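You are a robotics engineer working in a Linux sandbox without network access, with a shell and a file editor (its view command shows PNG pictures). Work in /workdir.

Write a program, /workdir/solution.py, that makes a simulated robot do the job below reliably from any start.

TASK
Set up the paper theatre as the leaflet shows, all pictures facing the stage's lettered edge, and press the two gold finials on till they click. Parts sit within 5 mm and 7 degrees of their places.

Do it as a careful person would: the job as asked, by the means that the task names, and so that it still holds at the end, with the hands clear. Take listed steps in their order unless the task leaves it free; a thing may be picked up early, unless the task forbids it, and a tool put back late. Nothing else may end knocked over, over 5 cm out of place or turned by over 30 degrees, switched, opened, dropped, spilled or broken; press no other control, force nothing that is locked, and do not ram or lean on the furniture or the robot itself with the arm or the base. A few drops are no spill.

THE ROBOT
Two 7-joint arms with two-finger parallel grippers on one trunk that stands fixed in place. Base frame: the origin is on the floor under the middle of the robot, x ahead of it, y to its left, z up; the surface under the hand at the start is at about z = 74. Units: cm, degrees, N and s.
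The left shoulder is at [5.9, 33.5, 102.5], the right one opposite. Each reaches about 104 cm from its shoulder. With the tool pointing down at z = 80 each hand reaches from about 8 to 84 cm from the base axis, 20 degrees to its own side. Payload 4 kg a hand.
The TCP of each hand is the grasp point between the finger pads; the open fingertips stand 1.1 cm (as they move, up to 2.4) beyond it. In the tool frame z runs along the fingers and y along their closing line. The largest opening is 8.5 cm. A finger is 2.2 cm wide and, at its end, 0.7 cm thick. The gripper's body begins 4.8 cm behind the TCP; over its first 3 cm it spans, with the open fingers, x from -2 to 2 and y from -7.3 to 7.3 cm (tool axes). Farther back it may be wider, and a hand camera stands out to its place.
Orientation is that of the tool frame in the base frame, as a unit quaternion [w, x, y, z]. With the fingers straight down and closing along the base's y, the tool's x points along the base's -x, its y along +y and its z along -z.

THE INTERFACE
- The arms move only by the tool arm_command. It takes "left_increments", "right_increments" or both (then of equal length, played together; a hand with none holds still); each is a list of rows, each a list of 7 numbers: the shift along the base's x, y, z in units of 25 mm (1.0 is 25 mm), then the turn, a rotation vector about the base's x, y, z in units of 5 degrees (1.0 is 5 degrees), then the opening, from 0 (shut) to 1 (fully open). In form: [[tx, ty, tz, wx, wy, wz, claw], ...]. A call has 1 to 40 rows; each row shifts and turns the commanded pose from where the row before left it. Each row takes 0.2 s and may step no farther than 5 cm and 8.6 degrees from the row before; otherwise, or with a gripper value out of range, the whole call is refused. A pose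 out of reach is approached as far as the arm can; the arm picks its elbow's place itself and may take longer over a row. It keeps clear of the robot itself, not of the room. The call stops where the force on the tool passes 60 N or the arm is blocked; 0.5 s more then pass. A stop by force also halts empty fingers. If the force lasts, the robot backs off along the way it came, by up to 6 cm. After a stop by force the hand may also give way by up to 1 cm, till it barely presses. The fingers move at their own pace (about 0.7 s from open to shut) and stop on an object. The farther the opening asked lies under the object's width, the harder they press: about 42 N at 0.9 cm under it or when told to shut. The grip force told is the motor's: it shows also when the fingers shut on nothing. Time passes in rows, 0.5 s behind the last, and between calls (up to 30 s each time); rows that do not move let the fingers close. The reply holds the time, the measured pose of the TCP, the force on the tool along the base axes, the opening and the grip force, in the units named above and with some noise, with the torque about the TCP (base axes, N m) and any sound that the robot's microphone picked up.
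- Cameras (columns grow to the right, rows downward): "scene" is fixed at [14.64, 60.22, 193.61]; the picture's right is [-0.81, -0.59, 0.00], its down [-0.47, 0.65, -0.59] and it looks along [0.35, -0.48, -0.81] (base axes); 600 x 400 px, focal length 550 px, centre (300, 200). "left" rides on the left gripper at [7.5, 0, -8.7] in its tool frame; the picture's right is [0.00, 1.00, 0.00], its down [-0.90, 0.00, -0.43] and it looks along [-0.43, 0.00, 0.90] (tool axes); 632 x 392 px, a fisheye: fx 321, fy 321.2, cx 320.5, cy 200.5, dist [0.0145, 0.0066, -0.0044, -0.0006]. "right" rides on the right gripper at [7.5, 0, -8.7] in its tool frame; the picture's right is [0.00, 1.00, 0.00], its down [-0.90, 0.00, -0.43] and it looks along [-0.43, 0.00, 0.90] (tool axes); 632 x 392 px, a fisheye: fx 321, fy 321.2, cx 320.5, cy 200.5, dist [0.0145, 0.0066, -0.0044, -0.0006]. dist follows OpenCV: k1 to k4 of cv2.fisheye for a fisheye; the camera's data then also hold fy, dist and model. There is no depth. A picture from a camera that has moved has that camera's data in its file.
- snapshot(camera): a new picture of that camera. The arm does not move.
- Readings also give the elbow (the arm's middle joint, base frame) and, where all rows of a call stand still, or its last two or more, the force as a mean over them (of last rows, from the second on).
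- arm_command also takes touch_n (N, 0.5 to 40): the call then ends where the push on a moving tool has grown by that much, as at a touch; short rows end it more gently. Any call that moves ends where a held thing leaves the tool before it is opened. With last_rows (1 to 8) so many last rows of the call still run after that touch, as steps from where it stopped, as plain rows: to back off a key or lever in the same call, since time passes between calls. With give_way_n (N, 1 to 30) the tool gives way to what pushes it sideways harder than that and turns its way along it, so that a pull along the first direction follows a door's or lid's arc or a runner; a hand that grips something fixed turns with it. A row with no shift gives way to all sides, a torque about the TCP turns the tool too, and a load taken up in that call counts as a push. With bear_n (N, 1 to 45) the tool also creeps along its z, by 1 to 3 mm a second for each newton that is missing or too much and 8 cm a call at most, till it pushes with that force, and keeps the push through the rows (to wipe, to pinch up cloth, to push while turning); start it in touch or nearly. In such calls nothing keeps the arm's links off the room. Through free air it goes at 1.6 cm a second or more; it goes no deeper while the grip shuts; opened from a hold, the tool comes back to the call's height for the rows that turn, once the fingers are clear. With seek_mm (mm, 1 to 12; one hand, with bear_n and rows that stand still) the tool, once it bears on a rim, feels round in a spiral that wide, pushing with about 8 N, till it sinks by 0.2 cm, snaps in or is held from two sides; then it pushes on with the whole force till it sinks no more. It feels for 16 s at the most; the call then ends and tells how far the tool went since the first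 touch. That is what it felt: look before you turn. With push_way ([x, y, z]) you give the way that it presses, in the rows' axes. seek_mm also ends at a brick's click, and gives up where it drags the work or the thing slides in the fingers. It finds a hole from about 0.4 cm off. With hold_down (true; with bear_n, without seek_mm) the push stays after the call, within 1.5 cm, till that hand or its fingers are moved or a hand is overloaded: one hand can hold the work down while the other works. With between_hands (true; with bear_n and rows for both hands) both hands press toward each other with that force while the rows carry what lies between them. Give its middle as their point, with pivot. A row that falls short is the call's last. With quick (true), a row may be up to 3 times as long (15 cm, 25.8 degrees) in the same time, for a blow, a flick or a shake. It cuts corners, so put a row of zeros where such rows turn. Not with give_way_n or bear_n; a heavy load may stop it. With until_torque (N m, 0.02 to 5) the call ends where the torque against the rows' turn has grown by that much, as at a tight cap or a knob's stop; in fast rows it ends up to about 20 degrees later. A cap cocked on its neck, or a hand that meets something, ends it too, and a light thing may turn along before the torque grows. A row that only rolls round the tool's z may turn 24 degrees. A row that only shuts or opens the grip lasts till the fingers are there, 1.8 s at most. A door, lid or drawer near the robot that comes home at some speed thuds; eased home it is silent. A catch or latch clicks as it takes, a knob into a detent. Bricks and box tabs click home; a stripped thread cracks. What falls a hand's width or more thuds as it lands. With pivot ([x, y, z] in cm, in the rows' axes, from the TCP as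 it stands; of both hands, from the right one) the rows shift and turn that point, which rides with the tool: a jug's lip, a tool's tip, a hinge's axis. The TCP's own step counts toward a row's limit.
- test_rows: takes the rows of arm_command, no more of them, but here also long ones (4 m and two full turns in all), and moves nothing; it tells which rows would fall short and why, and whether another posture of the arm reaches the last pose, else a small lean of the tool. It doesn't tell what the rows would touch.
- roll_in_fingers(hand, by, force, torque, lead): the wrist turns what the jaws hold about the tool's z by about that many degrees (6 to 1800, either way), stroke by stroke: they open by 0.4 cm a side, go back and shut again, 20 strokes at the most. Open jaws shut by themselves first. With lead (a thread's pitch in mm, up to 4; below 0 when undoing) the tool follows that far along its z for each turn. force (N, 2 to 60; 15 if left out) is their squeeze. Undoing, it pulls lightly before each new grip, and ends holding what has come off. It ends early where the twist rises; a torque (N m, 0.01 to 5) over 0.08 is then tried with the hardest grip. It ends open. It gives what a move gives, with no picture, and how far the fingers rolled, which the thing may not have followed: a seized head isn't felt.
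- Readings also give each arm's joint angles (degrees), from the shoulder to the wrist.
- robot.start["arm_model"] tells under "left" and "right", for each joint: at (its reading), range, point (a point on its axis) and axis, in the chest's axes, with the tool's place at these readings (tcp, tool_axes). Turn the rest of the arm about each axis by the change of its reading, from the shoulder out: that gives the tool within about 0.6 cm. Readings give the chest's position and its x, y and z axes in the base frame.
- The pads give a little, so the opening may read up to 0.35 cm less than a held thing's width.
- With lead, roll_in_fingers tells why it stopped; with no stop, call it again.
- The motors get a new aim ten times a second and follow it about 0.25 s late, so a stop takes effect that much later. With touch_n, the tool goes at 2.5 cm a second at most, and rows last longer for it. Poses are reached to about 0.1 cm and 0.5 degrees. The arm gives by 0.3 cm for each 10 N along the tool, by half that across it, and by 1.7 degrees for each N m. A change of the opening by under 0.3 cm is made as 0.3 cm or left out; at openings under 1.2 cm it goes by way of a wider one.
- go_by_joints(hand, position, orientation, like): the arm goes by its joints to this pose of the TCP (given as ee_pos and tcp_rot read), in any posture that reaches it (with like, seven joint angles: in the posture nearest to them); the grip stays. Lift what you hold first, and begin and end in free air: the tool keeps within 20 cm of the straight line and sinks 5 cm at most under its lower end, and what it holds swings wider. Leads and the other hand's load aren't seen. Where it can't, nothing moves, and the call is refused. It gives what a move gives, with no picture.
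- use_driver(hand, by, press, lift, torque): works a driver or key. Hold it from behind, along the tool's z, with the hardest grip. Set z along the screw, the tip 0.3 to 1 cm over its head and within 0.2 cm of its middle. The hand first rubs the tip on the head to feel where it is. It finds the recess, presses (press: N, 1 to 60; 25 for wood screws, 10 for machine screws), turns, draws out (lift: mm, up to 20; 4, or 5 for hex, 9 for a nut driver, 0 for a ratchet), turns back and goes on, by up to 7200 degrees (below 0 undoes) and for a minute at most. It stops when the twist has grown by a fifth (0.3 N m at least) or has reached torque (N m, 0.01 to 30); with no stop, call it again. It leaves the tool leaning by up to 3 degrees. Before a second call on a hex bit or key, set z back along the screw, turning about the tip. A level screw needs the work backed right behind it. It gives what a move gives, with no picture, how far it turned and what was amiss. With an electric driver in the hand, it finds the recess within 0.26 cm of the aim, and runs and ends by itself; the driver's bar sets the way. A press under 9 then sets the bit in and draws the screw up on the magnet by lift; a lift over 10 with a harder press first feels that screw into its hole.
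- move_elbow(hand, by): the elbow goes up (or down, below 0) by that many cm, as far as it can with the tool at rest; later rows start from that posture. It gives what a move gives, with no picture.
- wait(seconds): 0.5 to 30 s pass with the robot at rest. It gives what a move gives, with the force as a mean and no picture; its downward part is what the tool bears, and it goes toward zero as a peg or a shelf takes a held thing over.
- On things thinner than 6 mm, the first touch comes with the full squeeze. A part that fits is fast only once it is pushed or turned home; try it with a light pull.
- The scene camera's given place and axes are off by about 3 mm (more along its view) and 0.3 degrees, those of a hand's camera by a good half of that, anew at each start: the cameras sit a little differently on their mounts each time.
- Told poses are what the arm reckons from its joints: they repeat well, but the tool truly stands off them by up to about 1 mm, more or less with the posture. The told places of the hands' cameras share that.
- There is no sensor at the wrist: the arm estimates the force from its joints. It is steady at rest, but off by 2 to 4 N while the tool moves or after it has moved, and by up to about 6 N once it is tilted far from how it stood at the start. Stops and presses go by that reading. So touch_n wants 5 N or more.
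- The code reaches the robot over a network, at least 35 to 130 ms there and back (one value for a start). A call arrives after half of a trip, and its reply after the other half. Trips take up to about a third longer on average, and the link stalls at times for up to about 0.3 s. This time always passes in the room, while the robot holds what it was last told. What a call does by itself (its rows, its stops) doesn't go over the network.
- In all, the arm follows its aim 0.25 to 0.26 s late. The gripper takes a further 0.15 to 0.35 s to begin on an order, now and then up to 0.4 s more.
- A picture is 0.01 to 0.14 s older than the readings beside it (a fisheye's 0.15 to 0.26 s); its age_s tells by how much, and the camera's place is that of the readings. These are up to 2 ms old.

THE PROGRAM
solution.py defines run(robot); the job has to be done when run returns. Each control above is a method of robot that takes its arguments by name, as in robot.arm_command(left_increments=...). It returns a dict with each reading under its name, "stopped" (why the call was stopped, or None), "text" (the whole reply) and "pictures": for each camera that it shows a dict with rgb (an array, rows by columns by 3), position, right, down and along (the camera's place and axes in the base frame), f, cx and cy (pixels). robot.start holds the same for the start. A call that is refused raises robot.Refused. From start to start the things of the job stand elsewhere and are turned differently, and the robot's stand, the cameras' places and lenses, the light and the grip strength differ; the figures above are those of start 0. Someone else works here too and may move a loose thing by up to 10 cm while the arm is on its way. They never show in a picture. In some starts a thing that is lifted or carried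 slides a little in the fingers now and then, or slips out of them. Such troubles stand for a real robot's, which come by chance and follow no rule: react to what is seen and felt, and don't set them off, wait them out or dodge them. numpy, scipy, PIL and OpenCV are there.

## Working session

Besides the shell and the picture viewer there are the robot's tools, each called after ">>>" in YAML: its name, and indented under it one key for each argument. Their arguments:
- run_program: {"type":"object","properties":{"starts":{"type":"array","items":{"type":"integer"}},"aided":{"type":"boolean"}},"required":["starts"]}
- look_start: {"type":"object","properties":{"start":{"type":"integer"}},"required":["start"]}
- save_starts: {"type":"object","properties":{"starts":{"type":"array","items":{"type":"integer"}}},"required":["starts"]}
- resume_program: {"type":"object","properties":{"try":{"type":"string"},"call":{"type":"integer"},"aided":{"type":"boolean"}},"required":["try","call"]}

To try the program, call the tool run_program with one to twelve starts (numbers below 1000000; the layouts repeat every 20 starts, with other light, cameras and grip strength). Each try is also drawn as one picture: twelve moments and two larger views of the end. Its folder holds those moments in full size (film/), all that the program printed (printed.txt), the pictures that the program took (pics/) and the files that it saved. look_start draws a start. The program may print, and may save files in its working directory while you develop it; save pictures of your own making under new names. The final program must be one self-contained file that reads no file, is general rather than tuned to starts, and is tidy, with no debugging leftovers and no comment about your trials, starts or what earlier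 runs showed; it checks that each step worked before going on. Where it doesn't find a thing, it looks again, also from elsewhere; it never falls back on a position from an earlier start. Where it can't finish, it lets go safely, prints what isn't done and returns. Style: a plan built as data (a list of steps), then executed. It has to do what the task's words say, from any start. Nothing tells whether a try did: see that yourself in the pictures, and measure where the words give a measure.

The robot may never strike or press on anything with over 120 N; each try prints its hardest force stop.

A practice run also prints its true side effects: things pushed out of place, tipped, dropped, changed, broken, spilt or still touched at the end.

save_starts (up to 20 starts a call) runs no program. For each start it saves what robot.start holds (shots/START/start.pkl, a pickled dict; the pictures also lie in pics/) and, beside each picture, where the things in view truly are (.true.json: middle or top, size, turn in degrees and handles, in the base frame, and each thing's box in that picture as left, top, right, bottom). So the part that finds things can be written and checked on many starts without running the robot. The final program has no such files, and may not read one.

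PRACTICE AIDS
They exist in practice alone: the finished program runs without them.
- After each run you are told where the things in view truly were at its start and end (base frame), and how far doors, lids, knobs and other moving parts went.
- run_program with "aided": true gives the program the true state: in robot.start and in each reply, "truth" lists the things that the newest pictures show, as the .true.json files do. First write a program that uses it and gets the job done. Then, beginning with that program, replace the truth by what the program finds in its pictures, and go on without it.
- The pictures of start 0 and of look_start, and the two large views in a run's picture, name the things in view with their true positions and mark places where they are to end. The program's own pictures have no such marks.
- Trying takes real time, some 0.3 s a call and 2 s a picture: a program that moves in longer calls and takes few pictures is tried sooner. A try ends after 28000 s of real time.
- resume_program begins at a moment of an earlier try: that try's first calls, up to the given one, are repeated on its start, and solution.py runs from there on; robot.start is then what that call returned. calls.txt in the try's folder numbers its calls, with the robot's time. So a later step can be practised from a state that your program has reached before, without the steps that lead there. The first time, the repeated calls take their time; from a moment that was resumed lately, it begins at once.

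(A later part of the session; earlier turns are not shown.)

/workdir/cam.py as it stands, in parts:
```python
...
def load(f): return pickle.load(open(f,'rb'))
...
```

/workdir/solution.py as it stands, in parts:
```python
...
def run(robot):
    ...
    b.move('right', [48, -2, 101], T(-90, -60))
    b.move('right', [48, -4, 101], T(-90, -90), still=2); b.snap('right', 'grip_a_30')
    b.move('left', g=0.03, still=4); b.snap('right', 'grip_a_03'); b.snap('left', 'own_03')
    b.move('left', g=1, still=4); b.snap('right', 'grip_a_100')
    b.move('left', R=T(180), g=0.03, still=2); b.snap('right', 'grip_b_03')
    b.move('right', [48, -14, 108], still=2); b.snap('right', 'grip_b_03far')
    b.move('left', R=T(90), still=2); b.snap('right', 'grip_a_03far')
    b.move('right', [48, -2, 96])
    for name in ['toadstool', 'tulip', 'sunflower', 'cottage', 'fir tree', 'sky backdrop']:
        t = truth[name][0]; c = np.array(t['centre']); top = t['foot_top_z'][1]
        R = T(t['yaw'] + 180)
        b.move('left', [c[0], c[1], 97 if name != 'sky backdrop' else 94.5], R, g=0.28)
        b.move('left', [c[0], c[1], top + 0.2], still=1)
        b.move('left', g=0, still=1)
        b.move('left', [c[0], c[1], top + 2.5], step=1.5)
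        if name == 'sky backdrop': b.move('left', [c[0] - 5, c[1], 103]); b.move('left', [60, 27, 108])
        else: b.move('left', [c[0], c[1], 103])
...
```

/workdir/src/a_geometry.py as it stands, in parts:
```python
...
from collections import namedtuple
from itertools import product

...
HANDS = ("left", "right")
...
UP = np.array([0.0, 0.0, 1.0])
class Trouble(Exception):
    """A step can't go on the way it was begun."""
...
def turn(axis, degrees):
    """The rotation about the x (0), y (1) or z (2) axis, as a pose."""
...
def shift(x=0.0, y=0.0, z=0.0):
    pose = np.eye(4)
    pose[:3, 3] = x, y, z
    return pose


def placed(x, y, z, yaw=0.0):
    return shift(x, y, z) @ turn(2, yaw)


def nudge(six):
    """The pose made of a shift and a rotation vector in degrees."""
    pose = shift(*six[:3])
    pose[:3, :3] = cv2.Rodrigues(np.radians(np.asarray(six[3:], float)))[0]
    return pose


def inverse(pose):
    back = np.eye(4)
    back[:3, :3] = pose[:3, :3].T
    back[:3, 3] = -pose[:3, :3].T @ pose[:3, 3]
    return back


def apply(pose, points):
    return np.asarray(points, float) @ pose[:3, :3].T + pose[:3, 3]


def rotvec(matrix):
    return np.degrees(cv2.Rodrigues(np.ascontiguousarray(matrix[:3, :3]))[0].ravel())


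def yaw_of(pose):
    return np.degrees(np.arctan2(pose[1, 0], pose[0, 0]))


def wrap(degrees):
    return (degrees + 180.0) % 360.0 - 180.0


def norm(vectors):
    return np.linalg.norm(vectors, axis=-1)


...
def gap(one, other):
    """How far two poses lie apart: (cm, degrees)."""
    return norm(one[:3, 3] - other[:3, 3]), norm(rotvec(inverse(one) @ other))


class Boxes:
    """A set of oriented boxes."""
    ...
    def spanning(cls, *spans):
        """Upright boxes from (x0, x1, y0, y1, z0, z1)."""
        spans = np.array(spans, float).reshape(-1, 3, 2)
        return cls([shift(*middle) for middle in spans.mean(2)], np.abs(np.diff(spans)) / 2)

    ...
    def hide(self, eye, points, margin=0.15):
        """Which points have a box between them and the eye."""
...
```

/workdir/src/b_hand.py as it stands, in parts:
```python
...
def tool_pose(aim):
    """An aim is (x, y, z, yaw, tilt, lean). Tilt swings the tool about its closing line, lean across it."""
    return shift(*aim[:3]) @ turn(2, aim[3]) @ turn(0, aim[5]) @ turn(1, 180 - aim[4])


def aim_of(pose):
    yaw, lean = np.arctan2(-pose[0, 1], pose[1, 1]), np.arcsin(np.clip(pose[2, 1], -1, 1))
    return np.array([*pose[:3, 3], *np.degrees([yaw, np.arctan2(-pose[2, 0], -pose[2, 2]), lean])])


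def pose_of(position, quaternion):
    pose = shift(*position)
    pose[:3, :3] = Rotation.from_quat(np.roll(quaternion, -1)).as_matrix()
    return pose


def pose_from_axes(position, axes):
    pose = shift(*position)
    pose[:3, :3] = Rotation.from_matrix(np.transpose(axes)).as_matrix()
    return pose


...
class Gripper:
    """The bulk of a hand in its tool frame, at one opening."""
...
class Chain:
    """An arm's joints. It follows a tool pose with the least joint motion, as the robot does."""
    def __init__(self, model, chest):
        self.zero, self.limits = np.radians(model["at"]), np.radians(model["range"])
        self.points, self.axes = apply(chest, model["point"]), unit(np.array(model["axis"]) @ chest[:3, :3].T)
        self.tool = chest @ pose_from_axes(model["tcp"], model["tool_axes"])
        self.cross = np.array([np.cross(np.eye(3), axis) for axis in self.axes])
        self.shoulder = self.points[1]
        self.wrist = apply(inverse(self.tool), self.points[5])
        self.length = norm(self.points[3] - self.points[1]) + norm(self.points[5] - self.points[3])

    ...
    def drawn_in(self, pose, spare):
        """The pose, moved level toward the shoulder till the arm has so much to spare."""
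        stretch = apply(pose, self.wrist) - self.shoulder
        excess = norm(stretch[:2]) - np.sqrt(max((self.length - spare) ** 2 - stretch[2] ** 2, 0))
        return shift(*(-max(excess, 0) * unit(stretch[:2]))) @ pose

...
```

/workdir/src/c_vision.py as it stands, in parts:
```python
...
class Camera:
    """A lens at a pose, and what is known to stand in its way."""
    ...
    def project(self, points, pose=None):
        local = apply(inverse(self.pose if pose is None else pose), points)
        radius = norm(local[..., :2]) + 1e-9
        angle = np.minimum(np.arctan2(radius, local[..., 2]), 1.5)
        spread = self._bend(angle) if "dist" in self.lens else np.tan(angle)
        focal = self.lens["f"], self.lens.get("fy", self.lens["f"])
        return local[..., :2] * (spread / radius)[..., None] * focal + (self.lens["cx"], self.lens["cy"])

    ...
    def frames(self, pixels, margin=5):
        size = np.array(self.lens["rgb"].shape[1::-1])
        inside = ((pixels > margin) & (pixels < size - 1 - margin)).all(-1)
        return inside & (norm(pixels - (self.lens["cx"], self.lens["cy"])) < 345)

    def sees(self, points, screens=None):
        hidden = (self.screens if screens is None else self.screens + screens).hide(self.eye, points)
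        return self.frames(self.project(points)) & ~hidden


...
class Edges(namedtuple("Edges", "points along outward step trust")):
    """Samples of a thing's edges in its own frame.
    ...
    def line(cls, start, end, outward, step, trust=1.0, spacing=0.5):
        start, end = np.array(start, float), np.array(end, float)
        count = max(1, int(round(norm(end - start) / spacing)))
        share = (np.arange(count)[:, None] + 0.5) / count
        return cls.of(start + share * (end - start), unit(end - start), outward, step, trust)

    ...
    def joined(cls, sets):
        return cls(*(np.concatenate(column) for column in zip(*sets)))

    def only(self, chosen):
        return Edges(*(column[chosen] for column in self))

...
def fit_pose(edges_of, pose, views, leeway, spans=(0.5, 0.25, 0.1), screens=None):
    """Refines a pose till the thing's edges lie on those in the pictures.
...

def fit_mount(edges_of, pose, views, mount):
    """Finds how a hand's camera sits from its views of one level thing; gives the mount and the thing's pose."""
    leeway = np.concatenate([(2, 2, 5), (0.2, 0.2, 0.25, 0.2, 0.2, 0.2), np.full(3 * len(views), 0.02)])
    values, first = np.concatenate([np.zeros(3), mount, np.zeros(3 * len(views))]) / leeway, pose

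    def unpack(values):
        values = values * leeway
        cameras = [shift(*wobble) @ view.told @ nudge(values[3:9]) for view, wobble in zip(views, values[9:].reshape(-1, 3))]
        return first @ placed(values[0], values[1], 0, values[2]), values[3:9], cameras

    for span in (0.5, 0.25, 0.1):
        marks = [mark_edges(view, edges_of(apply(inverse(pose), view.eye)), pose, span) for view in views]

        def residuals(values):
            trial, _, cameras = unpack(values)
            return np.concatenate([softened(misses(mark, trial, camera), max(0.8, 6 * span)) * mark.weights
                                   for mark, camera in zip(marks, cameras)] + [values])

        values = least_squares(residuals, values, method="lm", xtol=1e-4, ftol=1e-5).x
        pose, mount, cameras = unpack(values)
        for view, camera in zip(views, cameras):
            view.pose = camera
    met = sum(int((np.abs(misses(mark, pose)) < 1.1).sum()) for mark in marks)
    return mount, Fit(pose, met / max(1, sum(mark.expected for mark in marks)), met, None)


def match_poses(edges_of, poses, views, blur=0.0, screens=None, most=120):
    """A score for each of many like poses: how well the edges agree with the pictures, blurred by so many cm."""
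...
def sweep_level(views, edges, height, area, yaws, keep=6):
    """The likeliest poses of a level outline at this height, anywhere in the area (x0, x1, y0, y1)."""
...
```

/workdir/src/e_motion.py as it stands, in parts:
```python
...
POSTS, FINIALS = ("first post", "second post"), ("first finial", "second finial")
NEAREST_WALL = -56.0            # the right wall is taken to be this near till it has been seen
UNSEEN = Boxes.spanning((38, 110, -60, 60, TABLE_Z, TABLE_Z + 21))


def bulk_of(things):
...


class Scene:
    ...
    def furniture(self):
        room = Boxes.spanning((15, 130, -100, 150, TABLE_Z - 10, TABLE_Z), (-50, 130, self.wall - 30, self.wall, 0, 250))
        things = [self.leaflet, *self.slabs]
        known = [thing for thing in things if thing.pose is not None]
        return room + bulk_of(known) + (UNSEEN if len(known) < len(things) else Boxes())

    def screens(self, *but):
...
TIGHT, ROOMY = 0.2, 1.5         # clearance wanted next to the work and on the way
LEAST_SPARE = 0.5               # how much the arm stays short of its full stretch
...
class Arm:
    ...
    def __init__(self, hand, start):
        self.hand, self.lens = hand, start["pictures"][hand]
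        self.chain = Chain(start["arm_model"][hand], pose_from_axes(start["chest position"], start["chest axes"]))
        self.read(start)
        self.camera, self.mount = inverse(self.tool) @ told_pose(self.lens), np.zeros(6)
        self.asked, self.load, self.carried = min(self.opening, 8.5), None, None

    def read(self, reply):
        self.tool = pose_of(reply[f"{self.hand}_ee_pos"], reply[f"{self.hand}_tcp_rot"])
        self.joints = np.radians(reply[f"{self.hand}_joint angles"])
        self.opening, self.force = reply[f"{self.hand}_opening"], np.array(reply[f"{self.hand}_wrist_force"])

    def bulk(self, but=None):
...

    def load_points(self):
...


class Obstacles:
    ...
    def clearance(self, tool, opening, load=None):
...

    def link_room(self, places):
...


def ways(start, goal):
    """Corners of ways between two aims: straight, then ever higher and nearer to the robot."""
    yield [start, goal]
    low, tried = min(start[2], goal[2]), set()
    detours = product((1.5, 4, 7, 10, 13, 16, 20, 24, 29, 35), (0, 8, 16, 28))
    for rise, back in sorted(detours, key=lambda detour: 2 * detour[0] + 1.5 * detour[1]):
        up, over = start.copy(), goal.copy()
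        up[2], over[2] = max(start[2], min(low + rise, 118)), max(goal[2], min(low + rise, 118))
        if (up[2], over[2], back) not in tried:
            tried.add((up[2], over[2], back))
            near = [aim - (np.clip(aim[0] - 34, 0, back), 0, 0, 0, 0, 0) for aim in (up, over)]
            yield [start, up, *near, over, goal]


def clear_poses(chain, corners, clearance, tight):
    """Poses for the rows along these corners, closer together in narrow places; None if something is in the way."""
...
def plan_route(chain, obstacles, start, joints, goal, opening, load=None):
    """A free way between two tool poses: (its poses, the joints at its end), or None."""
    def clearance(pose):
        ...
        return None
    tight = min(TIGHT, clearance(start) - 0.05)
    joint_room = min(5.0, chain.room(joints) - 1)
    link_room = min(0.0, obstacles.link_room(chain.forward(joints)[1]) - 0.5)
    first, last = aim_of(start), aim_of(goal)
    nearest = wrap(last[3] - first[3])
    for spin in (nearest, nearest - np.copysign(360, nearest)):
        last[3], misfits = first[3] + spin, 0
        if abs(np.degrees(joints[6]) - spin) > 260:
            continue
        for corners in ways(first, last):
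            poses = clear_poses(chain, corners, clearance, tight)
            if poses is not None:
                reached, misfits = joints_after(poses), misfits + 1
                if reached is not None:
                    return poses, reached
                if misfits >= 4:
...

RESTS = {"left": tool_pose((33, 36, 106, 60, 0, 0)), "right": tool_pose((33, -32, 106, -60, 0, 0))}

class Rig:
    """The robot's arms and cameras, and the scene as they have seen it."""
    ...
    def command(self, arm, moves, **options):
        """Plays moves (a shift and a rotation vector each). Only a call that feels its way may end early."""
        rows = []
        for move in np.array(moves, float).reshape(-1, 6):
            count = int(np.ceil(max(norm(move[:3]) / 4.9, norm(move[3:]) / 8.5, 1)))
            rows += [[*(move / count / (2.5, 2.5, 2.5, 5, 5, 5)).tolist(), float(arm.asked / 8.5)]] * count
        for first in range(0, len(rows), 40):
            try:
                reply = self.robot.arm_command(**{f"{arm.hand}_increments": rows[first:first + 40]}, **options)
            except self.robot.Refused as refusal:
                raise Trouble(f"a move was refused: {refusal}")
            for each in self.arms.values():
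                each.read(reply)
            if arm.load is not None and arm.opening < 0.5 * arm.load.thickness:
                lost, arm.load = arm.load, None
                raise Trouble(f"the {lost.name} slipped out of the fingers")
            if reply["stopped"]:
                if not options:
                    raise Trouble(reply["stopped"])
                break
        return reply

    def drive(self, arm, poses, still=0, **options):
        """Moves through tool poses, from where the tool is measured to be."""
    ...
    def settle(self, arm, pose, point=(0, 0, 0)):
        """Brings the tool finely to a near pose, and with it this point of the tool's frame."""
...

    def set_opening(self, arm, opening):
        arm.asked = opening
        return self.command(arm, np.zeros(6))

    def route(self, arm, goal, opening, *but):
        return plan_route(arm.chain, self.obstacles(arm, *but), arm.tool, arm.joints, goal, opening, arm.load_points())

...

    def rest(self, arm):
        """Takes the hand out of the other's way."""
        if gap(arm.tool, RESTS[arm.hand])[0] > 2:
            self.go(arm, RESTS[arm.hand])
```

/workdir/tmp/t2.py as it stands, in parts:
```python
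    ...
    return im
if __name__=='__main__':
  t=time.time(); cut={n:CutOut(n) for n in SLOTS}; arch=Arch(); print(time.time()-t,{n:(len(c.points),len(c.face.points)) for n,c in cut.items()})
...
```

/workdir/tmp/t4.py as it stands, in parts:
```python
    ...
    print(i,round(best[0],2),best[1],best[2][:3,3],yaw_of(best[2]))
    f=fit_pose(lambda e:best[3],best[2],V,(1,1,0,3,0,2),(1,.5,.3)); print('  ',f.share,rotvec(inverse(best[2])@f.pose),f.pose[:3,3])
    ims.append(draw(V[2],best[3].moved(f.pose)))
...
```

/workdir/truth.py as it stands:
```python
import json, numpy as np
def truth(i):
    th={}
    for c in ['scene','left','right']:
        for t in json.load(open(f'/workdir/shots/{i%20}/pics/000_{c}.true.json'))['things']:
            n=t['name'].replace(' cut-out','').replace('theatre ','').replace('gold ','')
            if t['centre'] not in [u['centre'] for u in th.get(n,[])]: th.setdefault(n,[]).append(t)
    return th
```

```bash
cd /workdir && python3 - <<'E'
p='src/e_motion.py'; s=open(p).read()
a=s.index('    def route(self, arm, goal, opening, *but):'); b=s.index('    def rest(self')
s=s[:a]+'''    def route(self, arm, goal):
        return plan_route(arm.chain, self.obstacles(arm), arm.tool, arm.joints, goal, arm.opening, arm.load_points())

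    def follow(self, arm, poses, feel=0.0):
        """Moves along a route; over its last so many cm it stops at a touch."""
        far = [index + 1 for index, pose in enumerate(poses) if gap(pose, poses[-1])[0] >= feel]
        split = far[-1] if far else 0
        if split:
            self.drive(arm, poses[:split], still=0 if feel else 1)
        if poses[split:] and self.drive(arm, poses[split:], touch_n=12)["stopped"]:
            raise Trouble(f"the {arm.hand} hand touched something on its way")
        if poses and gap(poses[-1], arm.tool)[0] > 1.5:
            raise Trouble(f"the {arm.hand} arm fell short")

    def go(self, arm, *goals, feel=0.0):
        """Goes to the first of these poses to which there is a free way."""
        for goal in goals:
            route = self.route(arm, goal)
            if route is not None:
                self.follow(arm, route[0], feel)
                return goal
        raise Trouble(f"the {arm.hand} hand has no free way")

'''+s[b:]
s=s.replace('''        things = [self.leaflet, *self.slabs]
        known = [thing for thing in things if thing.pose is not None]
        return room + bulk_of(known) + (UNSEEN if len(known) < len(things) else Boxes())
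''','''        room += UNSEEN_LEAFLET if self.leaflet.pose is None else bulk_of([self.leaflet])
        return room + (UNSEEN_KIT if any(slab.pose is None for slab in self.slabs) else bulk_of(self.slabs))
''')
s=s.replace('''NEAREST_WALL = -56.0            # the right wall is taken to be this near till it has been seen
UNSEEN = Boxes.spanning((38, 110, -60, 60, TABLE_Z, TABLE_Z + 21))
''','''
# The room that the hands leave to the right wall, the leaflet and the kit till they have been seen.
UNSEEN_WALL = -56.0
UNSEEN_LEAFLET = Boxes.spanning((-34, 34, 0, 20, 0, 31)).moved(placed(80, 0, TABLE_Z, -90) @ turn(0, -32))
UNSEEN_KIT = Boxes.spanning((38, 110, -60, 60, TABLE_Z, TABLE_Z + 21))
''').replace('NEAREST_WALL','UNSEEN_WALL')
s=s.replace('''    def set_opening(self, arm, opening):
        arm.asked = opening
        return self.command(arm, np.zeros(6))
''','''    def set_opening(self, arm, opening):
        if abs(opening - arm.asked) > 0.05:
            arm.asked = opening
            self.command(arm, np.zeros(6))
''')
open(p,'w').write(s)
E
cat > src/f_looking.py <<'E'


# ---------------------------------------------------------------- looking

# From where a thing is best seen: the direction from it to the eye, and how far off.
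Sight = namedtuple("Sight", "bearing elevation distance")
WORK_AREA = (36, 92, -56, 60)
SURVEYS = ({"left": (52, 17, 104, 0, 5, 0), "right": (52, -19, 104, 0, 5, 0)},
           {"left": (46, 36, 106, -15, 10, 0), "right": (48, -6, 106, 0, 10, 0)},
           {"left": (48, 6, 106, 0, 10, 0), "right": (46, -36, 106, 15, 10, 0)})


def front_of(pose):
    """The bearing toward which a part's picture faces."""
    return yaw_of(pose) - 90


def outlooks(rig, arm, thing, pose, sight, near):
    """Tool poses from which the hand's camera would see a thing well: the best, and likest to near, first."""
    screens = rig.scene.screens(thing) + rig.other(arm).bulk(thing)
    own, near, target = Gripper.at(arm.opening).boxes, aim_of(near), apply(pose, thing.focus)

    @cache
    def seen_from(swerve, rise, farther):
        facing = turn(2, sight.bearing + swerve) @ turn(1, -min(sight.elevation + rise, 88))
        eye = target + (sight.distance + farther) * facing[:3, 0]
        points = apply(pose, thing.edges(apply(inverse(pose), eye)).points)
        some = points[::len(points) // 40 + 1]
        return eye, some[~screens.hide(eye, some)], len(points) / max(len(some), 1), len(points)

    def cost(option):
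        swerve, rise, farther, spin, tilt = option
        return abs(swerve) / 300 + abs(rise) / 200 + farther / 80 + abs(spin) / 600 + abs(tilt - 0.5 * near[4]) / 500

    waiting, whole = [], max(seen_from(0, 0, 0)[3], 1)
    options = product((0, -20, 20, -40, 40), (0, 12, -12, 24), (0, 5, 11),
                      (0, -30, 30, -60, 60, -90, 90, -135, 135, 180), (0, 20, -20, 40, -40))
    for index, option in enumerate(sorted(options, key=cost)):
        while waiting and waiting[0][0] <= cost(option):
            yield heappop(waiting)[2]
        eye, points, weight, _ = seen_from(*option[:3])
        tool = tool_pose((0, 0, 0, near[3] + option[3], option[4], 0))
        tool[:3, 3] = eye - (tool @ arm.camera)[:3, 3]
        if len(points) and arm.chain.spare(tool) > 1.5:
            camera = Camera(arm.lens, tool @ arm.camera, own.moved(tool))
            share = min(1.0, weight * (camera.sees(points) & camera.frames(camera.project(points), 25)).sum() / whole)
            if share > 0.3:
                heappush(waiting, (cost(option) + 0.7 * (1 - share), index, tool))
    while waiting:
        yield heappop(waiting)[2]


def look_at(rig, arm, thing, sight, near=None, pose=None):
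    """Takes the hand to where it sees the thing, and gives its view."""
    obstacles = rig.obstacles(arm)
    tools = outlooks(rig, arm, thing, thing.pose if pose is None else pose, sight, arm.tool if near is None else near)
    rig.go(arm, *islice((tool for tool in tools if obstacles.clearance(tool, arm.opening) > 1.0), 1)) if False else None
    for tool in islice((tool for tool in tools if obstacles.clearance(tool, arm.opening) > 1.0), 25):
        route = rig.route(arm, tool)
        if route is not None:
            rig.follow(arm, route[0])
            return rig.snapshot(arm)
    raise Trouble(f"the {arm.hand} hand can't get a view of the {thing.name}")


def dressed(scene, slab):
    """The edges of a slab together with those of the parts on it, as a function of the eye."""
    riders = scene.riders(slab)

    def edges(eye):
        sets = []
        for thing, local in [(slab, np.eye(4))] + [(part, part.local) for part in riders]:
            own = thing.edges(apply(inverse(local), eye)).moved(local)
            others = sum((part.boxes.moved(part.local) for part in riders if part is not thing),
                         Boxes() if thing is slab else slab.boxes.moved(shift(z=-0.2)))
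            sets.append(own.only(~others.hide(eye, own.points)))
        return Edges.joined(sets)

    return edges


def find_slabs(scene, views):
    """Searches the whole table for the stage and the boards, which it tells apart by what stands on them."""
    found = {}
    for kind in ([scene.stage], scene.boards):
        rim = partial(slab_edges, kind[0].size, kind[0].to_table)
        fits = [fit_pose(rim, pose, views, (2, 2, 0, 0, 0, 5), (0.8, 0.4, 0.15))
                for pose in sweep_level(views, rim(50 * UP), kind[0].top, WORK_AREA, range(0, 180, 3))]
        rated = []
        for slab, fit, flip in product(kind, [fit for fit in fits if fit.count > 25], (0, 180)):
            pose = fit.pose @ turn(2, flip)
            marked = fit_pose(dressed(scene, slab), pose, views, (0.5, 0.5, 0, 0, 0, 1), (0.3, 0.15))
            moved = 0 if slab.pose is None else gap(pose, slab.pose)[0] / 300 + gap(pose, slab.pose)[1] / 3000
            rated.append((marked.share - moved, slab, marked.pose))
        for share, slab, pose in sorted(rated, key=lambda entry: -entry[0]):
            if share > 0.25 and slab not in found and all(gap(pose, other)[0] > 20 for other in found.values()):
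                found[slab] = pose
    return found


def find_room(scene, views):
    """Finds the leaflet, and the right wall by the end of the green table top."""
    poses = [placed(x, y, TABLE_Z, yaw) for x, y, yaw
             in product(np.arange(75, 97, 1.5), np.arange(-21, 22, 1.5), range(-105, -74, 3))]
    scores = match_poses(scene.leaflet.edges, poses, views, 1.0, most=60)
    fit = fit_pose(scene.leaflet.edges, poses[scores.argmax()], views, (2, 2, 0, 0, 0, 4), (1.2, 0.6, 0.3))
    if scores.max() > 0.35 and fit.share > 0.3:
        scene.leaflet.put(fit.pose)
    end = Edges.line((40, 0, 0), (95, 0, 0), (0, -1, 0), (0, 1, 0.3), 0.0, spacing=1.0)
    poses = [shift(0, y, TABLE_Z) for y in np.arange(-74, -50, 0.5)]
    scores = match_poses(lambda eye: end, poses, views, 1.2, scene.screens())
    if scores.max() > 0.4:
        scene.wall = poses[scores.argmax()][1, 3] + 0.5


def survey(rig):
    """Looks over the table from above, from further places as long as something is missing."""
    views, arms = [], [arm for arm in rig.arms.values() if arm.load is None]
    for aims in SURVEYS:
        for arm in sorted(arms, key=lambda arm: -abs(aims[arm.hand][1])):
            rig.go(arm, *(shift(z=rise) @ tool_pose(aims[arm.hand]) for rise in (0, 5)))
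            rig.set_opening(arm, 8.5)
        views += [rig.snapshot(arm) for arm in arms]
        found = find_slabs(rig.scene, views)
        if len(found) == len(rig.scene.slabs):
            for slab, pose in found.items():
                slab.put(pose)
            find_room(rig.scene, views + [rig.view(rig.robot.snapshot(camera="scene")["pictures"]["scene"])])
            return
    raise Trouble("the stage and the two boards aren't all to be seen")


def calibrate(rig, hand):
    """Learns how the hand's camera sits on its mount, by seeing the stage from four sides."""
    arm, stage, side = rig.arms[hand], rig.scene.stage, 1 if hand == "left" else -1
    rig.rest(rig.other(arm))
    rig.set_opening(arm, 8.5)
    views = []
    for quarter, (x, y) in enumerate(((-8, 7), (0, -2), (-5, 7), (0, -2))):
        aims = [(*stage.pose[:3, 3] + (x, side * y, height), side * 90 * quarter, 0, 0) for height in (13, 18, 24)]
        rig.go(arm, *(arm.chain.drawn_in(tool_pose(aim), 2.0) for aim in aims))
        views.append(rig.snapshot(arm))
    edges = dressed(rig.scene, stage)
    fits = [fit_pose(edges, stage.pose @ turn(2, flip), views, (1, 1, 0, 0, 0, 3), (0.6, 0.3)) for flip in (0, 180)]
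    mount, fit = fit_mount(edges, max(fits, key=lambda fit: fit.count).pose, views, arm.mount)
    if fit.share < 0.45:
        raise Trouble("the stage isn't where it was seen")
    arm.mount = mount
    stage.put(fit.pose)


def track(rig, slab, view, *held):
    """Takes the slab's pose anew from a close view."""
    screens = rig.scene.screens(slab, *rig.scene.riders(slab)) + sum(held, Boxes())
    fit = fit_pose(dressed(rig.scene, slab), slab.pose, [view], (0.5, 0.5, 0, 0, 0, 1), (0.5, 0.25, 0.1), screens)
    if fit.share < 0.3 or fit.count < 20:
        raise Trouble(f"the {slab.name} isn't where it was seen")
    slab.put(fit.pose)


def measure(rig, part, views, guess, leeway):
    """The part's pose near a guess, or None if it isn't seen there."""
    fit = fit_pose(part.edges, guess, views, leeway, (0.5, 0.25, 0.1), rig.scene.screens(part))
    return fit.pose if fit.share > 0.35 and fit.count > 15 else None
E
sed -i '/if False else None/d' src/f_looking.py
python3 - <<'E'
p='/workdir/src/a_geometry.py'; s=open(p).read()
s=s.replace('from itertools import product','from functools import cache, partial\nfrom heapq import heappop, heappush\nfrom itertools import islice, product')
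open(p,'w').write(s)
E
cat > src/g_skills.py <<'E'


# ---------------------------------------------------------------- taking and setting parts

PLAY = 1.2                      # how much wider than a part the fingers stand around it
LIFT = 2.0                      # how far a part is drawn straight up out of its board
STANDING = (0.2, 0.1, 0.03, 2.0, 0.3, 0.3)      # how far a part may stand off its slot in each freedom

Place = namedtuple("Place", "local depth")      # a part's pose on the stage, and how deep it goes in there
Hold = namedtuple("Hold", "take grip")


def raised(pose, height):
    return shift(z=height) @ pose


def rated_poses(arm, obstacles, part, pose, grip, rise, most_cost):
    """The tool poses for one grip on the variants of a part's pose: (merit, tool pose), the best first."""
    found, yaw = [], aim_of(arm.tool)[3]
    for variant, cost in part.variants:
        tool = pose @ variant @ grip
        spare = arm.chain.spare(raised(tool, rise))
        if cost > most_cost or spare < LEAST_SPARE + 0.1 or cost and any(merit > 3 - cost for merit, _ in found):
            continue
        room = obstacles.clearance(tool, part.thickness + PLAY)
        if room > TIGHT + 0.05:
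            swing = abs(wrap(aim_of(tool)[3] - yaw))
            found.append((1.5 * min(room, 1.2) + 0.3 * min(spare, 4) - cost - swing / 300, tool))
    return sorted(found, key=lambda entry: -entry[0])


def choose_hold(rig, arm, part, place):
    """The best way to take a part so that the same grip also sets it in its place."""
    around, others = rig.obstacles(arm), rig.obstacles(arm, part)
    goal, options = rig.scene.stage.pose @ place.local, []
    for grip, merit in part.grips:
        takes = rated_poses(arm, others, part, part.pose, grip, LIFT, 5)[:3]
        puts = rated_poses(arm, others, part, goal, grip, place.depth + 1, 2)[:3] if takes else []
        options += [(merit + take[0] + put[0], take[1], put[1], grip) for take, put in product(takes, puts)]
    for _, take, put, grip in sorted(options, key=lambda option: -option[0])[:40]:
        there = plan_route(arm.chain, around, arm.tool, arm.joints, take, part.thickness + PLAY)
        if there and plan_route(arm.chain, others, raised(take, LIFT), there[1], raised(put, place.depth + 1),
                                part.thickness, apply(inverse(grip), part.points)):
            return Hold(take, grip)
    raise Trouble(f"the {arm.hand} hand finds no grip for the {part.name}")


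def shut_on(rig, arm, part, hold):
    """Brings the fingers around a part, shuts them and notes how it sits in them."""
    rig.go(arm, hold.take, feel=4.0)
    rig.settle(arm, hold.take)
    off = inverse(arm.tool) @ hold.take
    rig.set_opening(arm, 0.0)
    if not 0.5 * part.thickness < arm.opening < part.thickness + 0.3:
        rig.set_opening(arm, part.thickness + PLAY)
        raise Trouble(f"the fingers missed the {part.name}")
    arm.load, arm.carried = part, nudge((off[0, 3], 0, off[2, 3], 0, rotvec(off)[1], 0)) @ inverse(hold.grip)
    part.put(None)


def take(rig, arm, part, place):
    """Looks at a part on its board, grips it and draws it out."""
    board = part.base
    if abs(arm.asked - part.thickness - PLAY) > 0.05:
        rig.set_opening(arm, part.thickness + PLAY)
    hold = choose_hold(rig, arm, part, place)
    beside = front_of(part.pose) if isinstance(part, CutOut) else aim_of(hold.take)[3] + 90
    view = look_at(rig, arm, part, Sight(beside, 52, 19), hold.take)
    track(rig, board, view)
    pose = measure(rig, part, [view], part.pose, STANDING)
    if pose is None:
        raise Trouble(f"the {part.name} isn't to be seen on its board")
    part.put(pose, board)
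    shut_on(rig, arm, part, choose_hold(rig, arm, part, place))
    rig.slide(arm, LIFT * UP, 0.7)


def bring_over(rig, arm, place):
    """Carries the load to just over its place, looks at the stage there and gives the tool's pose at the place."""
    stage, part, grip = rig.scene.stage, arm.load, inverse(arm.carried)
    puts = rated_poses(arm, rig.obstacles(arm), part, stage.pose @ place.local, grip, place.depth + 1, 2)
    over = rig.go(arm, *(raised(put, place.depth + 1) for _, put in puts[:6]))
    put = inverse(stage.pose) @ raised(over, -place.depth - 1)
    track(rig, stage, rig.snapshot(arm), part.boxes.moved(arm.tool @ arm.carried))
    return stage.pose @ put


def lower_into(rig, arm, put, depth):
    """Lowers the load gently; tells how far short of the bottom it stopped."""
    rig.settle(arm, raised(put, depth + 0.4), arm.carried[:3, 3])
    rig.slide(arm, (put[2, 3] - arm.tool[2, 3] - 0.08) * UP, 0.3, touch_n=8)
    return arm.tool[2, 3] - put[2, 3]


def inspect_load(rig, arm):
    """Shows the load to the other hand's camera, to learn how it sits in the fingers now."""
    part, other, side = arm.load, rig.other(arm), 1 if arm.hand == "left" else -1
    shows = [placed(x, side * y, z, yaw) @ shift(*-inverse(arm.carried)[:3, 3]) @ inverse(arm.carried)
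             for z, (x, y), yaw in product((101, 108), ((36, 10), (42, 16)), 90 - side * np.array((90, 60, 115)))]
    rig.go(arm, *shows)
    rig.set_opening(other, 8.5)
    view = look_at(rig, other, part, Sight(front_of(arm.tool @ arm.carried), 25, 23), pose=arm.tool @ arm.carried)
    slides = [arm.tool @ nudge((x, 0, z, 0, angle, 0)) @ arm.carried for angle, x, z
              in product(range(-30, 31, 3), np.arange(-1.5, 1.6, 0.3), np.arange(-1.5, 2.6, 0.3))]
    guess = slides[match_poses(part.edges, slides, [view], 0.2).argmax()]
    pose = measure(rig, part, [view], guess, (1, 0.05, 1, 0, 5, 0))
    rig.rest(other)
    if pose is None:
        raise Trouble(f"the {part.name} isn't to be seen in the fingers")
    slide = inverse(arm.tool) @ pose @ inverse(arm.carried)
    arm.carried = nudge((slide[0, 3], 0, slide[2, 3], 0, rotvec(slide)[1], 0)) @ arm.carried
    return gap(slide, np.eye(4))


def let_go(rig, arm, base):
    part = arm.load
    part.put(arm.tool @ arm.carried, base)
    arm.load = None
    rig.set_opening(arm, part.thickness + PLAY)


def insert(rig, arm, place):
    """Sets the load in its place; where it doesn't go in, sees how it sits in the fingers or tries just beside."""
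    hops = [(0, 0), (0, 0.13), (0, -0.13), (0.2, 0), (-0.2, 0), (0, 0.26), (0, -0.26)]
    for attempt in range(4):
        put = bring_over(rig, arm, place)
        for x, y in hops if attempt else hops[:1]:
            short = lower_into(rig, arm, shift(*rig.scene.stage.pose[:3, :3] @ (x, y, 0)) @ put, place.depth)
            if short < 0.25:
                return let_go(rig, arm, rig.scene.stage)
            rig.slide(arm, (place.depth + 1) * UP)
            if abs(short - place.depth) > 0.25:
                break
        inspect_load(rig, arm)
    raise Trouble(f"the {arm.load.name} won't go into its place")


def confirm(rig, arm, part, place):
    """Sees that a part stands in its place, looking again from elsewhere before it says no."""
    stage = rig.scene.stage
    for swerve in (0, 35, -35):
        goal = stage.pose @ place.local
        view = look_at(rig, arm, part, Sight(front_of(goal) + swerve, 52, 20))
        pose = measure(rig, part, [view], goal, (0.3, 0.1, 0.3, 2.5, 3, 1))
        if pose is not None and gap(pose, goal)[0] < 0.4 and gap(pose, goal)[1] < 5:
            return part.put(pose, stage)
    raise Trouble(f"the {part.name} doesn't stand in its place")


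def set_part(rig, hand, name):
    arm, part, place = rig.arms[hand], rig.scene.parts[name], PLACES[name]
    rig.rest(rig.other(arm))
    if part.base is not rig.scene.stage:
        if arm.load is None:
            take(rig, arm, part, place)
        insert(rig, arm, place)
    confirm(rig, arm, part, place)


PLACES = {name: Place(shift(x, y, -TAB), TAB) for name, (x, y) in SLOTS.items()}
PLACES.update({name: Place(shift(side * POST_X, POST_Y, -POST_DEPTH), POST_DEPTH) for name, side in zip(POSTS, (1, -1))})
PLACES["arch"] = Place(shift(0, POST_Y, POST_SHOULDER - POST_DEPTH), POST_HEIGHT - POST_SHOULDER)
E
cat > src/h_plan.py <<'E'


# ---------------------------------------------------------------- the job

PLAN = [
    (survey,),
    (calibrate, "right"),
    (calibrate, "left"),
    (set_part, "left", "cottage"),
    (set_part, "left", "fir tree"),
    (set_part, "right", "apple tree"),
    (set_part, "left", "backdrop"),
    (set_part, "left", "tulip"),
    (set_part, "left", "sunflower"),
    (set_part, "right", "pink flower"),
    (set_part, "left", "toadstool"),
    (set_part, "right", "snail"),
    (set_part, "right", "first post"),
    (set_part, "right", "second post"),
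    (set_part, "right", "arch"),
]


def run(robot):
    rig = Rig(robot)
    for action, *arguments in PLAN:
        action(rig, *arguments)
E
cat > build.sh <<'E'
#!/bin/bash
# build.sh [extra files...]: joins the sources into solution.py
cd /workdir && cat src/[a-h]_*.py "$@" > solution.py && python3 -m py_compile solution.py
E
chmod +x build.sh
cat > fake.py <<'E'
"""Offline planning test: a kinematic robot, truth instead of vision."""
import sys, glob, pickle, time, traceback
sys.path.insert(0,'/workdir')
from truth import truth
for f in sorted(glob.glob('/workdir/src/[a-h]_*.py')): exec(compile(open(f).read(),f,'exec'))
np.set_printoptions(precision=1,suppress=True,linewidth=200)
WALLS={4:-57,11:-57.5,14:-59,17:-60,3:-61,1:-62,13:-61,7:-61}
class Fake:
    class Refused(Exception): pass
    def __init__(s,i):
        s.start=pickle.load(open(f'/workdir/shots/{i}/start.pkl','rb')); s.r={k:v for k,v in s.start.items() if k not in('pictures',)}
        s.ch={h:Chain(s.start['arm_model'][h],pose_from_axes(s.start['chest position'],s.start['chest axes'])) for h in HANDS}
        s.P={h:pose_of(s.r[h+'_ee_pos'],s.r[h+'_tcp_rot']) for h in HANDS}; s.q={h:np.radians(s.r[h+'_joint angles']) for h in HANDS}
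        s.t=0; s.thick=0.3; s.snaps=0
    def arm_command(s,**kw):
        for h in HANDS:
            rows=kw.get(h+'_increments')
            if rows is None: continue
            assert 1<=len(rows)<=40
            for r in rows:
                r=np.array(r); assert norm(r[:3])<=2 and norm(r[3:6])*5<=8.6 and 0<=r[6]<=1
                P=nudge([0,0,0,*r[3:6]*5])@s.P[h]; P[:3,3]=s.P[h][:3,3]+r[:3]*2.5; s.P[h]=P
                q,_=s.ch[h].follow(s.q[h],P)
                if q is None: print('   !! IK fail',h,aim_of(P))
                else: s.q[h]=q
                s.t+=max(.2,norm(r[:3]) if 'touch_n' in kw else 0)
            if abs(rows[-1][6]*8.5-s.r[h+'_opening'])>.5 and len(rows)==1: s.t+=.8
            s.r[h+'_ee_pos']=list(s.P[h][:3,3]); s.r[h+'_tcp_rot']=list(np.roll(Rotation.from_matrix(s.P[h][:3,:3]).as_quat(),1))
            s.r[h+'_joint angles']=list(np.degrees(s.q[h])); s.r[h+'_opening']=max(rows[-1][6]*8.5,s.thick)
        s.t+=.6; return dict(s.r)
    def snapshot(s,camera): s.snaps+=1; return {'pictures':{camera:s.start['pictures'][camera]}}
def true_scene(scene,i):
    T=truth(i); st=T['stage'][0]; out={scene.stage:placed(*st['centre'][:2],77,st['yaw'])}
    for b,n,o in ((scene.boards[0],'toadstool',(4,-11)),(scene.boards[1],'snail',(-8.5,-8))):
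        t=T[n][0]; out[b]=placed(*t['centre'][:2],75.6,t['yaw'])@shift(-o[0],-o[1])
    return out
def install(i):
    G=globals()
    G['find_slabs']=lambda scene,views:true_scene(scene,i)
    def fr(scene,views): scene.wall=WALLS.get(i,-63)+.5
    G['find_room']=fr
    G['fit_pose']=lambda e,pose,*a,**k:Fit(pose,1,100,None)
    G['fit_mount']=lambda e,pose,v,m:(m,Fit(pose,1,100,None))
_shut=shut_on
def shut_on(rig,arm,part,hold):
    rig.robot.thick=part.thickness; _shut(rig,arm,part,hold); rig.robot.info=f"take {aim_of(hold.take)} grip z{hold.grip[2,3]:.1f} spare {arm.chain.spare(hold.take):.1f} room {rig.obstacles(arm).clearance(hold.take,part.thickness+PLAY):.2f}"
_let=let_go
def let_go(rig,arm,base):
    rig.robot.info+=f" | put {aim_of(arm.tool)} spare {arm.chain.spare(arm.tool):.1f} room {rig.obstacles(arm).clearance(arm.tool,arm.load.thickness+PLAY):.2f} J {np.degrees(arm.joints).round()}"; rig.robot.thick=.3; _let(rig,arm,base)
def trial(i,verbose):
    install(i); R=Fake(i); rig=Rig(R); t0=time.time(); bad=[]
    for action,*a in PLAN:
        t=time.time(); R.info=''
        try: action(rig,*a)
        except Trouble as e:
            bad.append(f'{a}: {e}'); print('   TROUBLE',a,e,R.info)
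            if len(a)>1:
                rig.arms[a[0]].load=None; p=rig.scene.parts[a[1]]; p.put(rig.scene.stage.pose@PLACES[a[1]].local,rig.scene.stage)
        if verbose: print(f'{R.t:5.0f} cpu {time.time()-t:4.1f}',action.__name__[:4],*a,R.info)
    print(f'start {i}: robot {R.t:.0f} s, cpu {time.time()-t0:.0f} s, snaps {R.snaps}',bad,flush=True)
if __name__=='__main__':
    for i in sys.argv[2:]: trial(int(i),sys.argv[1]=='v')
E
OMP_NUM_THREADS=1 python3 fake.py v 2
```

```text
    3 cpu  0.1 surv 
   18 cpu  0.3 cali right 
   TROUBLE ['left'] the right hand has no free way 
   18 cpu  0.4 cali left 
   TROUBLE ['left', 'cottage'] the right hand has no free way 
   18 cpu  0.4 set_ left cottage 
   TROUBLE ['left', 'fir tree'] the right hand has no free way 
   18 cpu  0.4 set_ left fir tree 
   41 cpu  1.6 set_ right apple tree take [ 70.3 -26.8  85.9  89.  -10.    0. ] grip z11.5 spare 6.4 room 1.14 | put [  54.    -0.8   87.2 -167.   -10.    -0. ] spare 18.1 room 2.00 J [ 30.  40. -10.  84.  14.  48. -33.]
   68 cpu  1.6 set_ left backdrop take [73.9 28.3 88.7 97.   0.   0. ] grip z14.3 spare 3.3 room 2.00 | put [  60.5    4.6   90.  -167.     0.     0. ] spare 9.2 room 2.00 J [ 35.  49.  18.  60. -14.  73. -32.]
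   94 cpu  2.3 set_ left tulip take [60.  19.  82.8 97.   0.   0. ] grip z8.4 spare 16.6 room 2.00 | put [  62.3   -3.3   84.1 -167.    -0.     0. ] spare 5.1 room 0.82 J [ 38.  61.  16.  45. -14.  76. -39.]
  119 cpu  1.7 set_ left sunflower take [ 58.5  30.6  82.3  97.  -40.    0. ] grip z7.9 spare 20.6 room 2.00 | put [  67.7   -2.1   83.6 -167.   -40.    -0. ] spare 15.1 room 1.16 J [ 66.  60.  46.  78. -10.  29. -52.]
  146 cpu  2.3 set_ right pink flower take [ 61.8 -25.4  83.5 -91.   30.    0. ] grip z9.1 spare 12.0 room 2.00 | put [54.2 -5.2 84.8 13.  30.   0. ] spare 31.0 room 0.26 J [ 24.  35. -17. 111.  75.  22.  88.]
  171 cpu  1.8 set_ left toadstool take [ 52.6  21.9  79.6  97.  -10.    0. ] grip z5.2 spare 26.7 room 1.45 | put [  67.1   -7.    80.9 -167.   -10.     0. ] spare 3.3 room 0.40 J [ 41.  68.  18.  37.  -9.  70. -45.]
  196 cpu  1.6 set_ right snail take [ 53.3 -26.8  79.7 -91.  -10.    0. ] grip z5.3 spare 25.5 room 1.55 | put [ 59.3  -8.8  81.   13.  -10.   -0. ] spare 8.7 room 0.66 J [  6.  66. -49.  57.  40.  82. 147.]
  220 cpu  0.9 set_ right first post take [ 64.5 -36.   89.9   9.   15.    0. ] grip z15.5 spare 19.7 room 2.00 | put [76.1 -8.2 90.4 13.  15.  -0. ] spare 4.4 room 2.00 J [  7.  64. -48.  41.  48.  73. 156.]
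  242 cpu  4.5 set_ right second post take [ 71.6 -36.1  89.9 -31.    0.    0. ] grip z15.5 spare 5.1 room 2.00 | put [ 51.9 -13.8  90.4 -27.   -0.   -0. ] spare 19.9 room 2.00 J [ -6.  43. -50.  87.  35.  66. 102.]
   TROUBLE ['right', 'arch'] the right hand finds no grip for the arch 
  243 cpu 16.2 set_ right arch 
start 2: robot 243 s, cpu 36 s, snaps 34 ["['left']: the right hand has no free way", "['left', 'cottage']: the right hand has no free way", "['left', 'fir tree']: the right hand has no free way", "['right', 'arch']: the right hand finds no grip for the arch"]
```

```bash
cd /workdir && cat > tmp/d1.py <<'E'
exec(open('/workdir/fake.py').read().split("if __name__")[0])
install(2); R=Fake(2); rig=Rig(R); survey(rig); calibrate(rig,'right')
arm=rig.arms['right']; print(np.degrees(arm.joints),aim_of(arm.tool))
ob=rig.obstacles(arm); first=aim_of(arm.tool); last=aim_of(RESTS['right']); last[3]=first[3]+210
print(ob.clearance(RESTS['right'],8.5))
for c in list(ways(first,last))[:4]:
    P=clear_poses(arm.chain,c,lambda p:ob.clearance(p,8.5),.2); print(P is not None)
    if P:
        q=arm.joints
        for p in P[::3]:
            q,pl=arm.chain.follow(q,p); print(np.degrees(q),round(arm.chain.room(q)),round(ob.link_room(pl),1),pl[3])
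        break
a=rig.scene.parts['arch']; print(len(a.grips))
E
python3 tmp/d1.py
```

```text
[  33.7   53.5   12.1   48.8   -9.9   78.4 -114.4] [62.3 -1.3 90.  90.   0.  -0. ]
2.0
True
[  33.    50.6   10.5   53.7   -8.3   76.4 -106.3] 41 27.5 [ 33.6 -15.7 129.1]
[ 29.8  42.7   5.   65.9  -3.6  71.6 -82.7] 45 26.3 [ 31.  -19.2 133.4]
[ 25.2  35.6  -0.9  75.8   0.6  68.6 -59.6] 48 25.0 [ 28.4 -23.1 136.7]
[ 19.2  29.1  -7.   84.    3.7  67.1 -36.1] 50 23.7 [ 25.4 -26.8 139.3]
[ 12.2  22.9 -13.   90.9   5.5  66.8 -11.4] 50 22.6 [ 22.  -30.1 141.3]
[  4.4  16.8 -18.2  96.6   5.6  67.4  15.2] 48 21.8 [ 18.  -32.6 142.8]
[ -3.7  10.5 -21.8 101.3   4.2  69.   44.2] 44 20.9 [ 13.4 -34.1 143.9]
[-11.    3.9 -22.4 104.9   1.6  71.5  75.8] 40 20.9 [  8.5 -34.1 144.5]
[-16.   -2.6 -19.1 107.5  -0.9  75.  109.1] 38 21.7 [  3.8 -33.  144.5]
56
```

```bash
cd /workdir && python3 - <<'E'
p='src/b_hand.py'; s=open(p).read()
s=s.replace('''        self.shoulder = self.points[1]
''','''        self.shoulder, self.roll_sense = self.points[1], -np.sign(self.axes[6] @ self.tool[:3, 2])
''')
open(p,'w').write(s)
p='src/e_motion.py'; s=open(p).read()
s=s.replace('abs(np.degrees(joints[6]) - spin) > 260','abs(np.degrees(joints[6]) + chain.roll_sense * spin) > 260')
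s=s.replace('aim[0] - 34','aim[0] - 38').replace('(33, 36, 106, 60, 0, 0)','(40, 40, 105, 60, 0, 0)').replace('(33, -32, 106, -60, 0, 0)','(39, -36, 105, -60, 0, 0)')
open(p,'w').write(s)
E
OMP_NUM_THREADS=1 python3 fake.py v 2 | cut -c1-220
```

```text
    3 cpu  0.1 surv 
   18 cpu  0.3 cali right 
   37 cpu  0.4 cali left 
   65 cpu  2.6 set_ left cottage take [ 66.8  20.8  82.1 -83.    0.    0. ] grip z7.7 spare 10.6 room 1.59 | put [61.3  0.9 83.4 13.   0.   0. ] spare 8.3 room 2.00 J [ 21.  58. -22.  56.  20.  70. 126.]
   87 cpu  1.0 set_ left fir tree take [ 65.4  31.9  84.4  97.  -10.    0. ] grip z10.0 spare 13.4 room 1.69 | put [  68.2    2.5   85.7 -167.   -10.     0. ] spare 6.7 room 2.00 J [ 36.  57.  20.  51. -11.  66. -36.]
  115 cpu  1.6 set_ right apple tree take [ 70.3 -27.1  84.7 -91.    0.    0. ] grip z10.3 spare 7.4 room 2.00 | put [54.3 -0.7 86.  13.   0.  -0. ] spare 13.2 room 2.00 J [ 15.  52. -39.  71.  32.  68. 138.]
  140 cpu  1.3 set_ left backdrop take [73.9 28.3 88.7 97.   0.   0. ] grip z14.3 spare 3.3 room 2.00 | put [  60.5    4.6   90.  -167.    -0.     0. ] spare 9.2 room 2.00 J [ 35.  49.  18.  60. -14.  74. -32.]
  166 cpu  2.0 set_ left tulip take [60.  19.  82.8 97.   0.   0. ] grip z8.4 spare 16.6 room 2.00 | put [  62.3   -3.3   84.1 -167.     0.     0. ] spare 5.1 room 0.82 J [ 38.  61.  17.  45. -15.  76. -39.]
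  191 cpu  1.6 set_ left sunflower take [ 58.5  30.6  82.3  97.  -40.    0. ] grip z7.9 spare 20.6 room 2.00 | put [  67.7   -2.1   83.6 -167.   -40.     0. ] spare 15.1 room 1.16 J [ 66.  60.  46.  78. -10.  29. -52.]
  217 cpu  2.1 set_ right pink flower take [ 61.8 -25.4  83.5 -91.   30.    0. ] grip z9.1 spare 12.0 room 2.00 | put [54.2 -5.2 84.8 13.  30.   0. ] spare 31.0 room 0.26 J [ 21.  36. -21. 111.  77.  24.  87.]
  243 cpu  1.7 set_ left toadstool take [ 52.6  21.9  79.6  97.  -10.    0. ] grip z5.2 spare 26.7 room 1.45 | put [  67.1   -7.    80.9 -167.   -10.     0. ] spare 3.3 room 0.40 J [ 40.  67.  16.  36.  -7.  70. -46.]
  268 cpu  1.4 set_ right snail take [ 53.3 -26.8  79.7 -91.  -10.    0. ] grip z5.3 spare 25.5 room 1.55 | put [ 59.3  -8.8  81.   13.  -10.   -0. ] spare 8.7 room 0.66 J [  6.  66. -48.  57.  40.  82. 148.]
  291 cpu  0.8 set_ right first post take [ 64.5 -36.   89.9   9.   15.    0. ] grip z15.5 spare 19.7 room 2.00 | put [76.1 -8.2 90.4 13.  15.   0. ] spare 4.4 room 2.00 J [  7.  63. -48.  41.  47.  73. 156.]
  329 cpu  3.7 set_ right second post take [ 71.6 -36.1  89.9  29.    0.    0. ] grip z15.5 spare 5.1 room 2.00 | put [ 51.9 -13.8  90.4  13.    0.   -0. ] spare 19.9 room 2.00 J [-15.  65. -88.  87.  65.  90. 121.]
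  358 cpu  9.5 set_ right arch take [ 61.3 -43.7  81.4 179.   10.    0. ] grip z4.6 spare 11.1 room 2.00 | put [ 63.7 -11.   96.3  13.   10.    0. ] spare 11.7 room 2.00 J [ -8.  63. -85.  66.  70.  90. 135.]
start 2: robot 358 s, cpu 30 s, snaps 47 []
```

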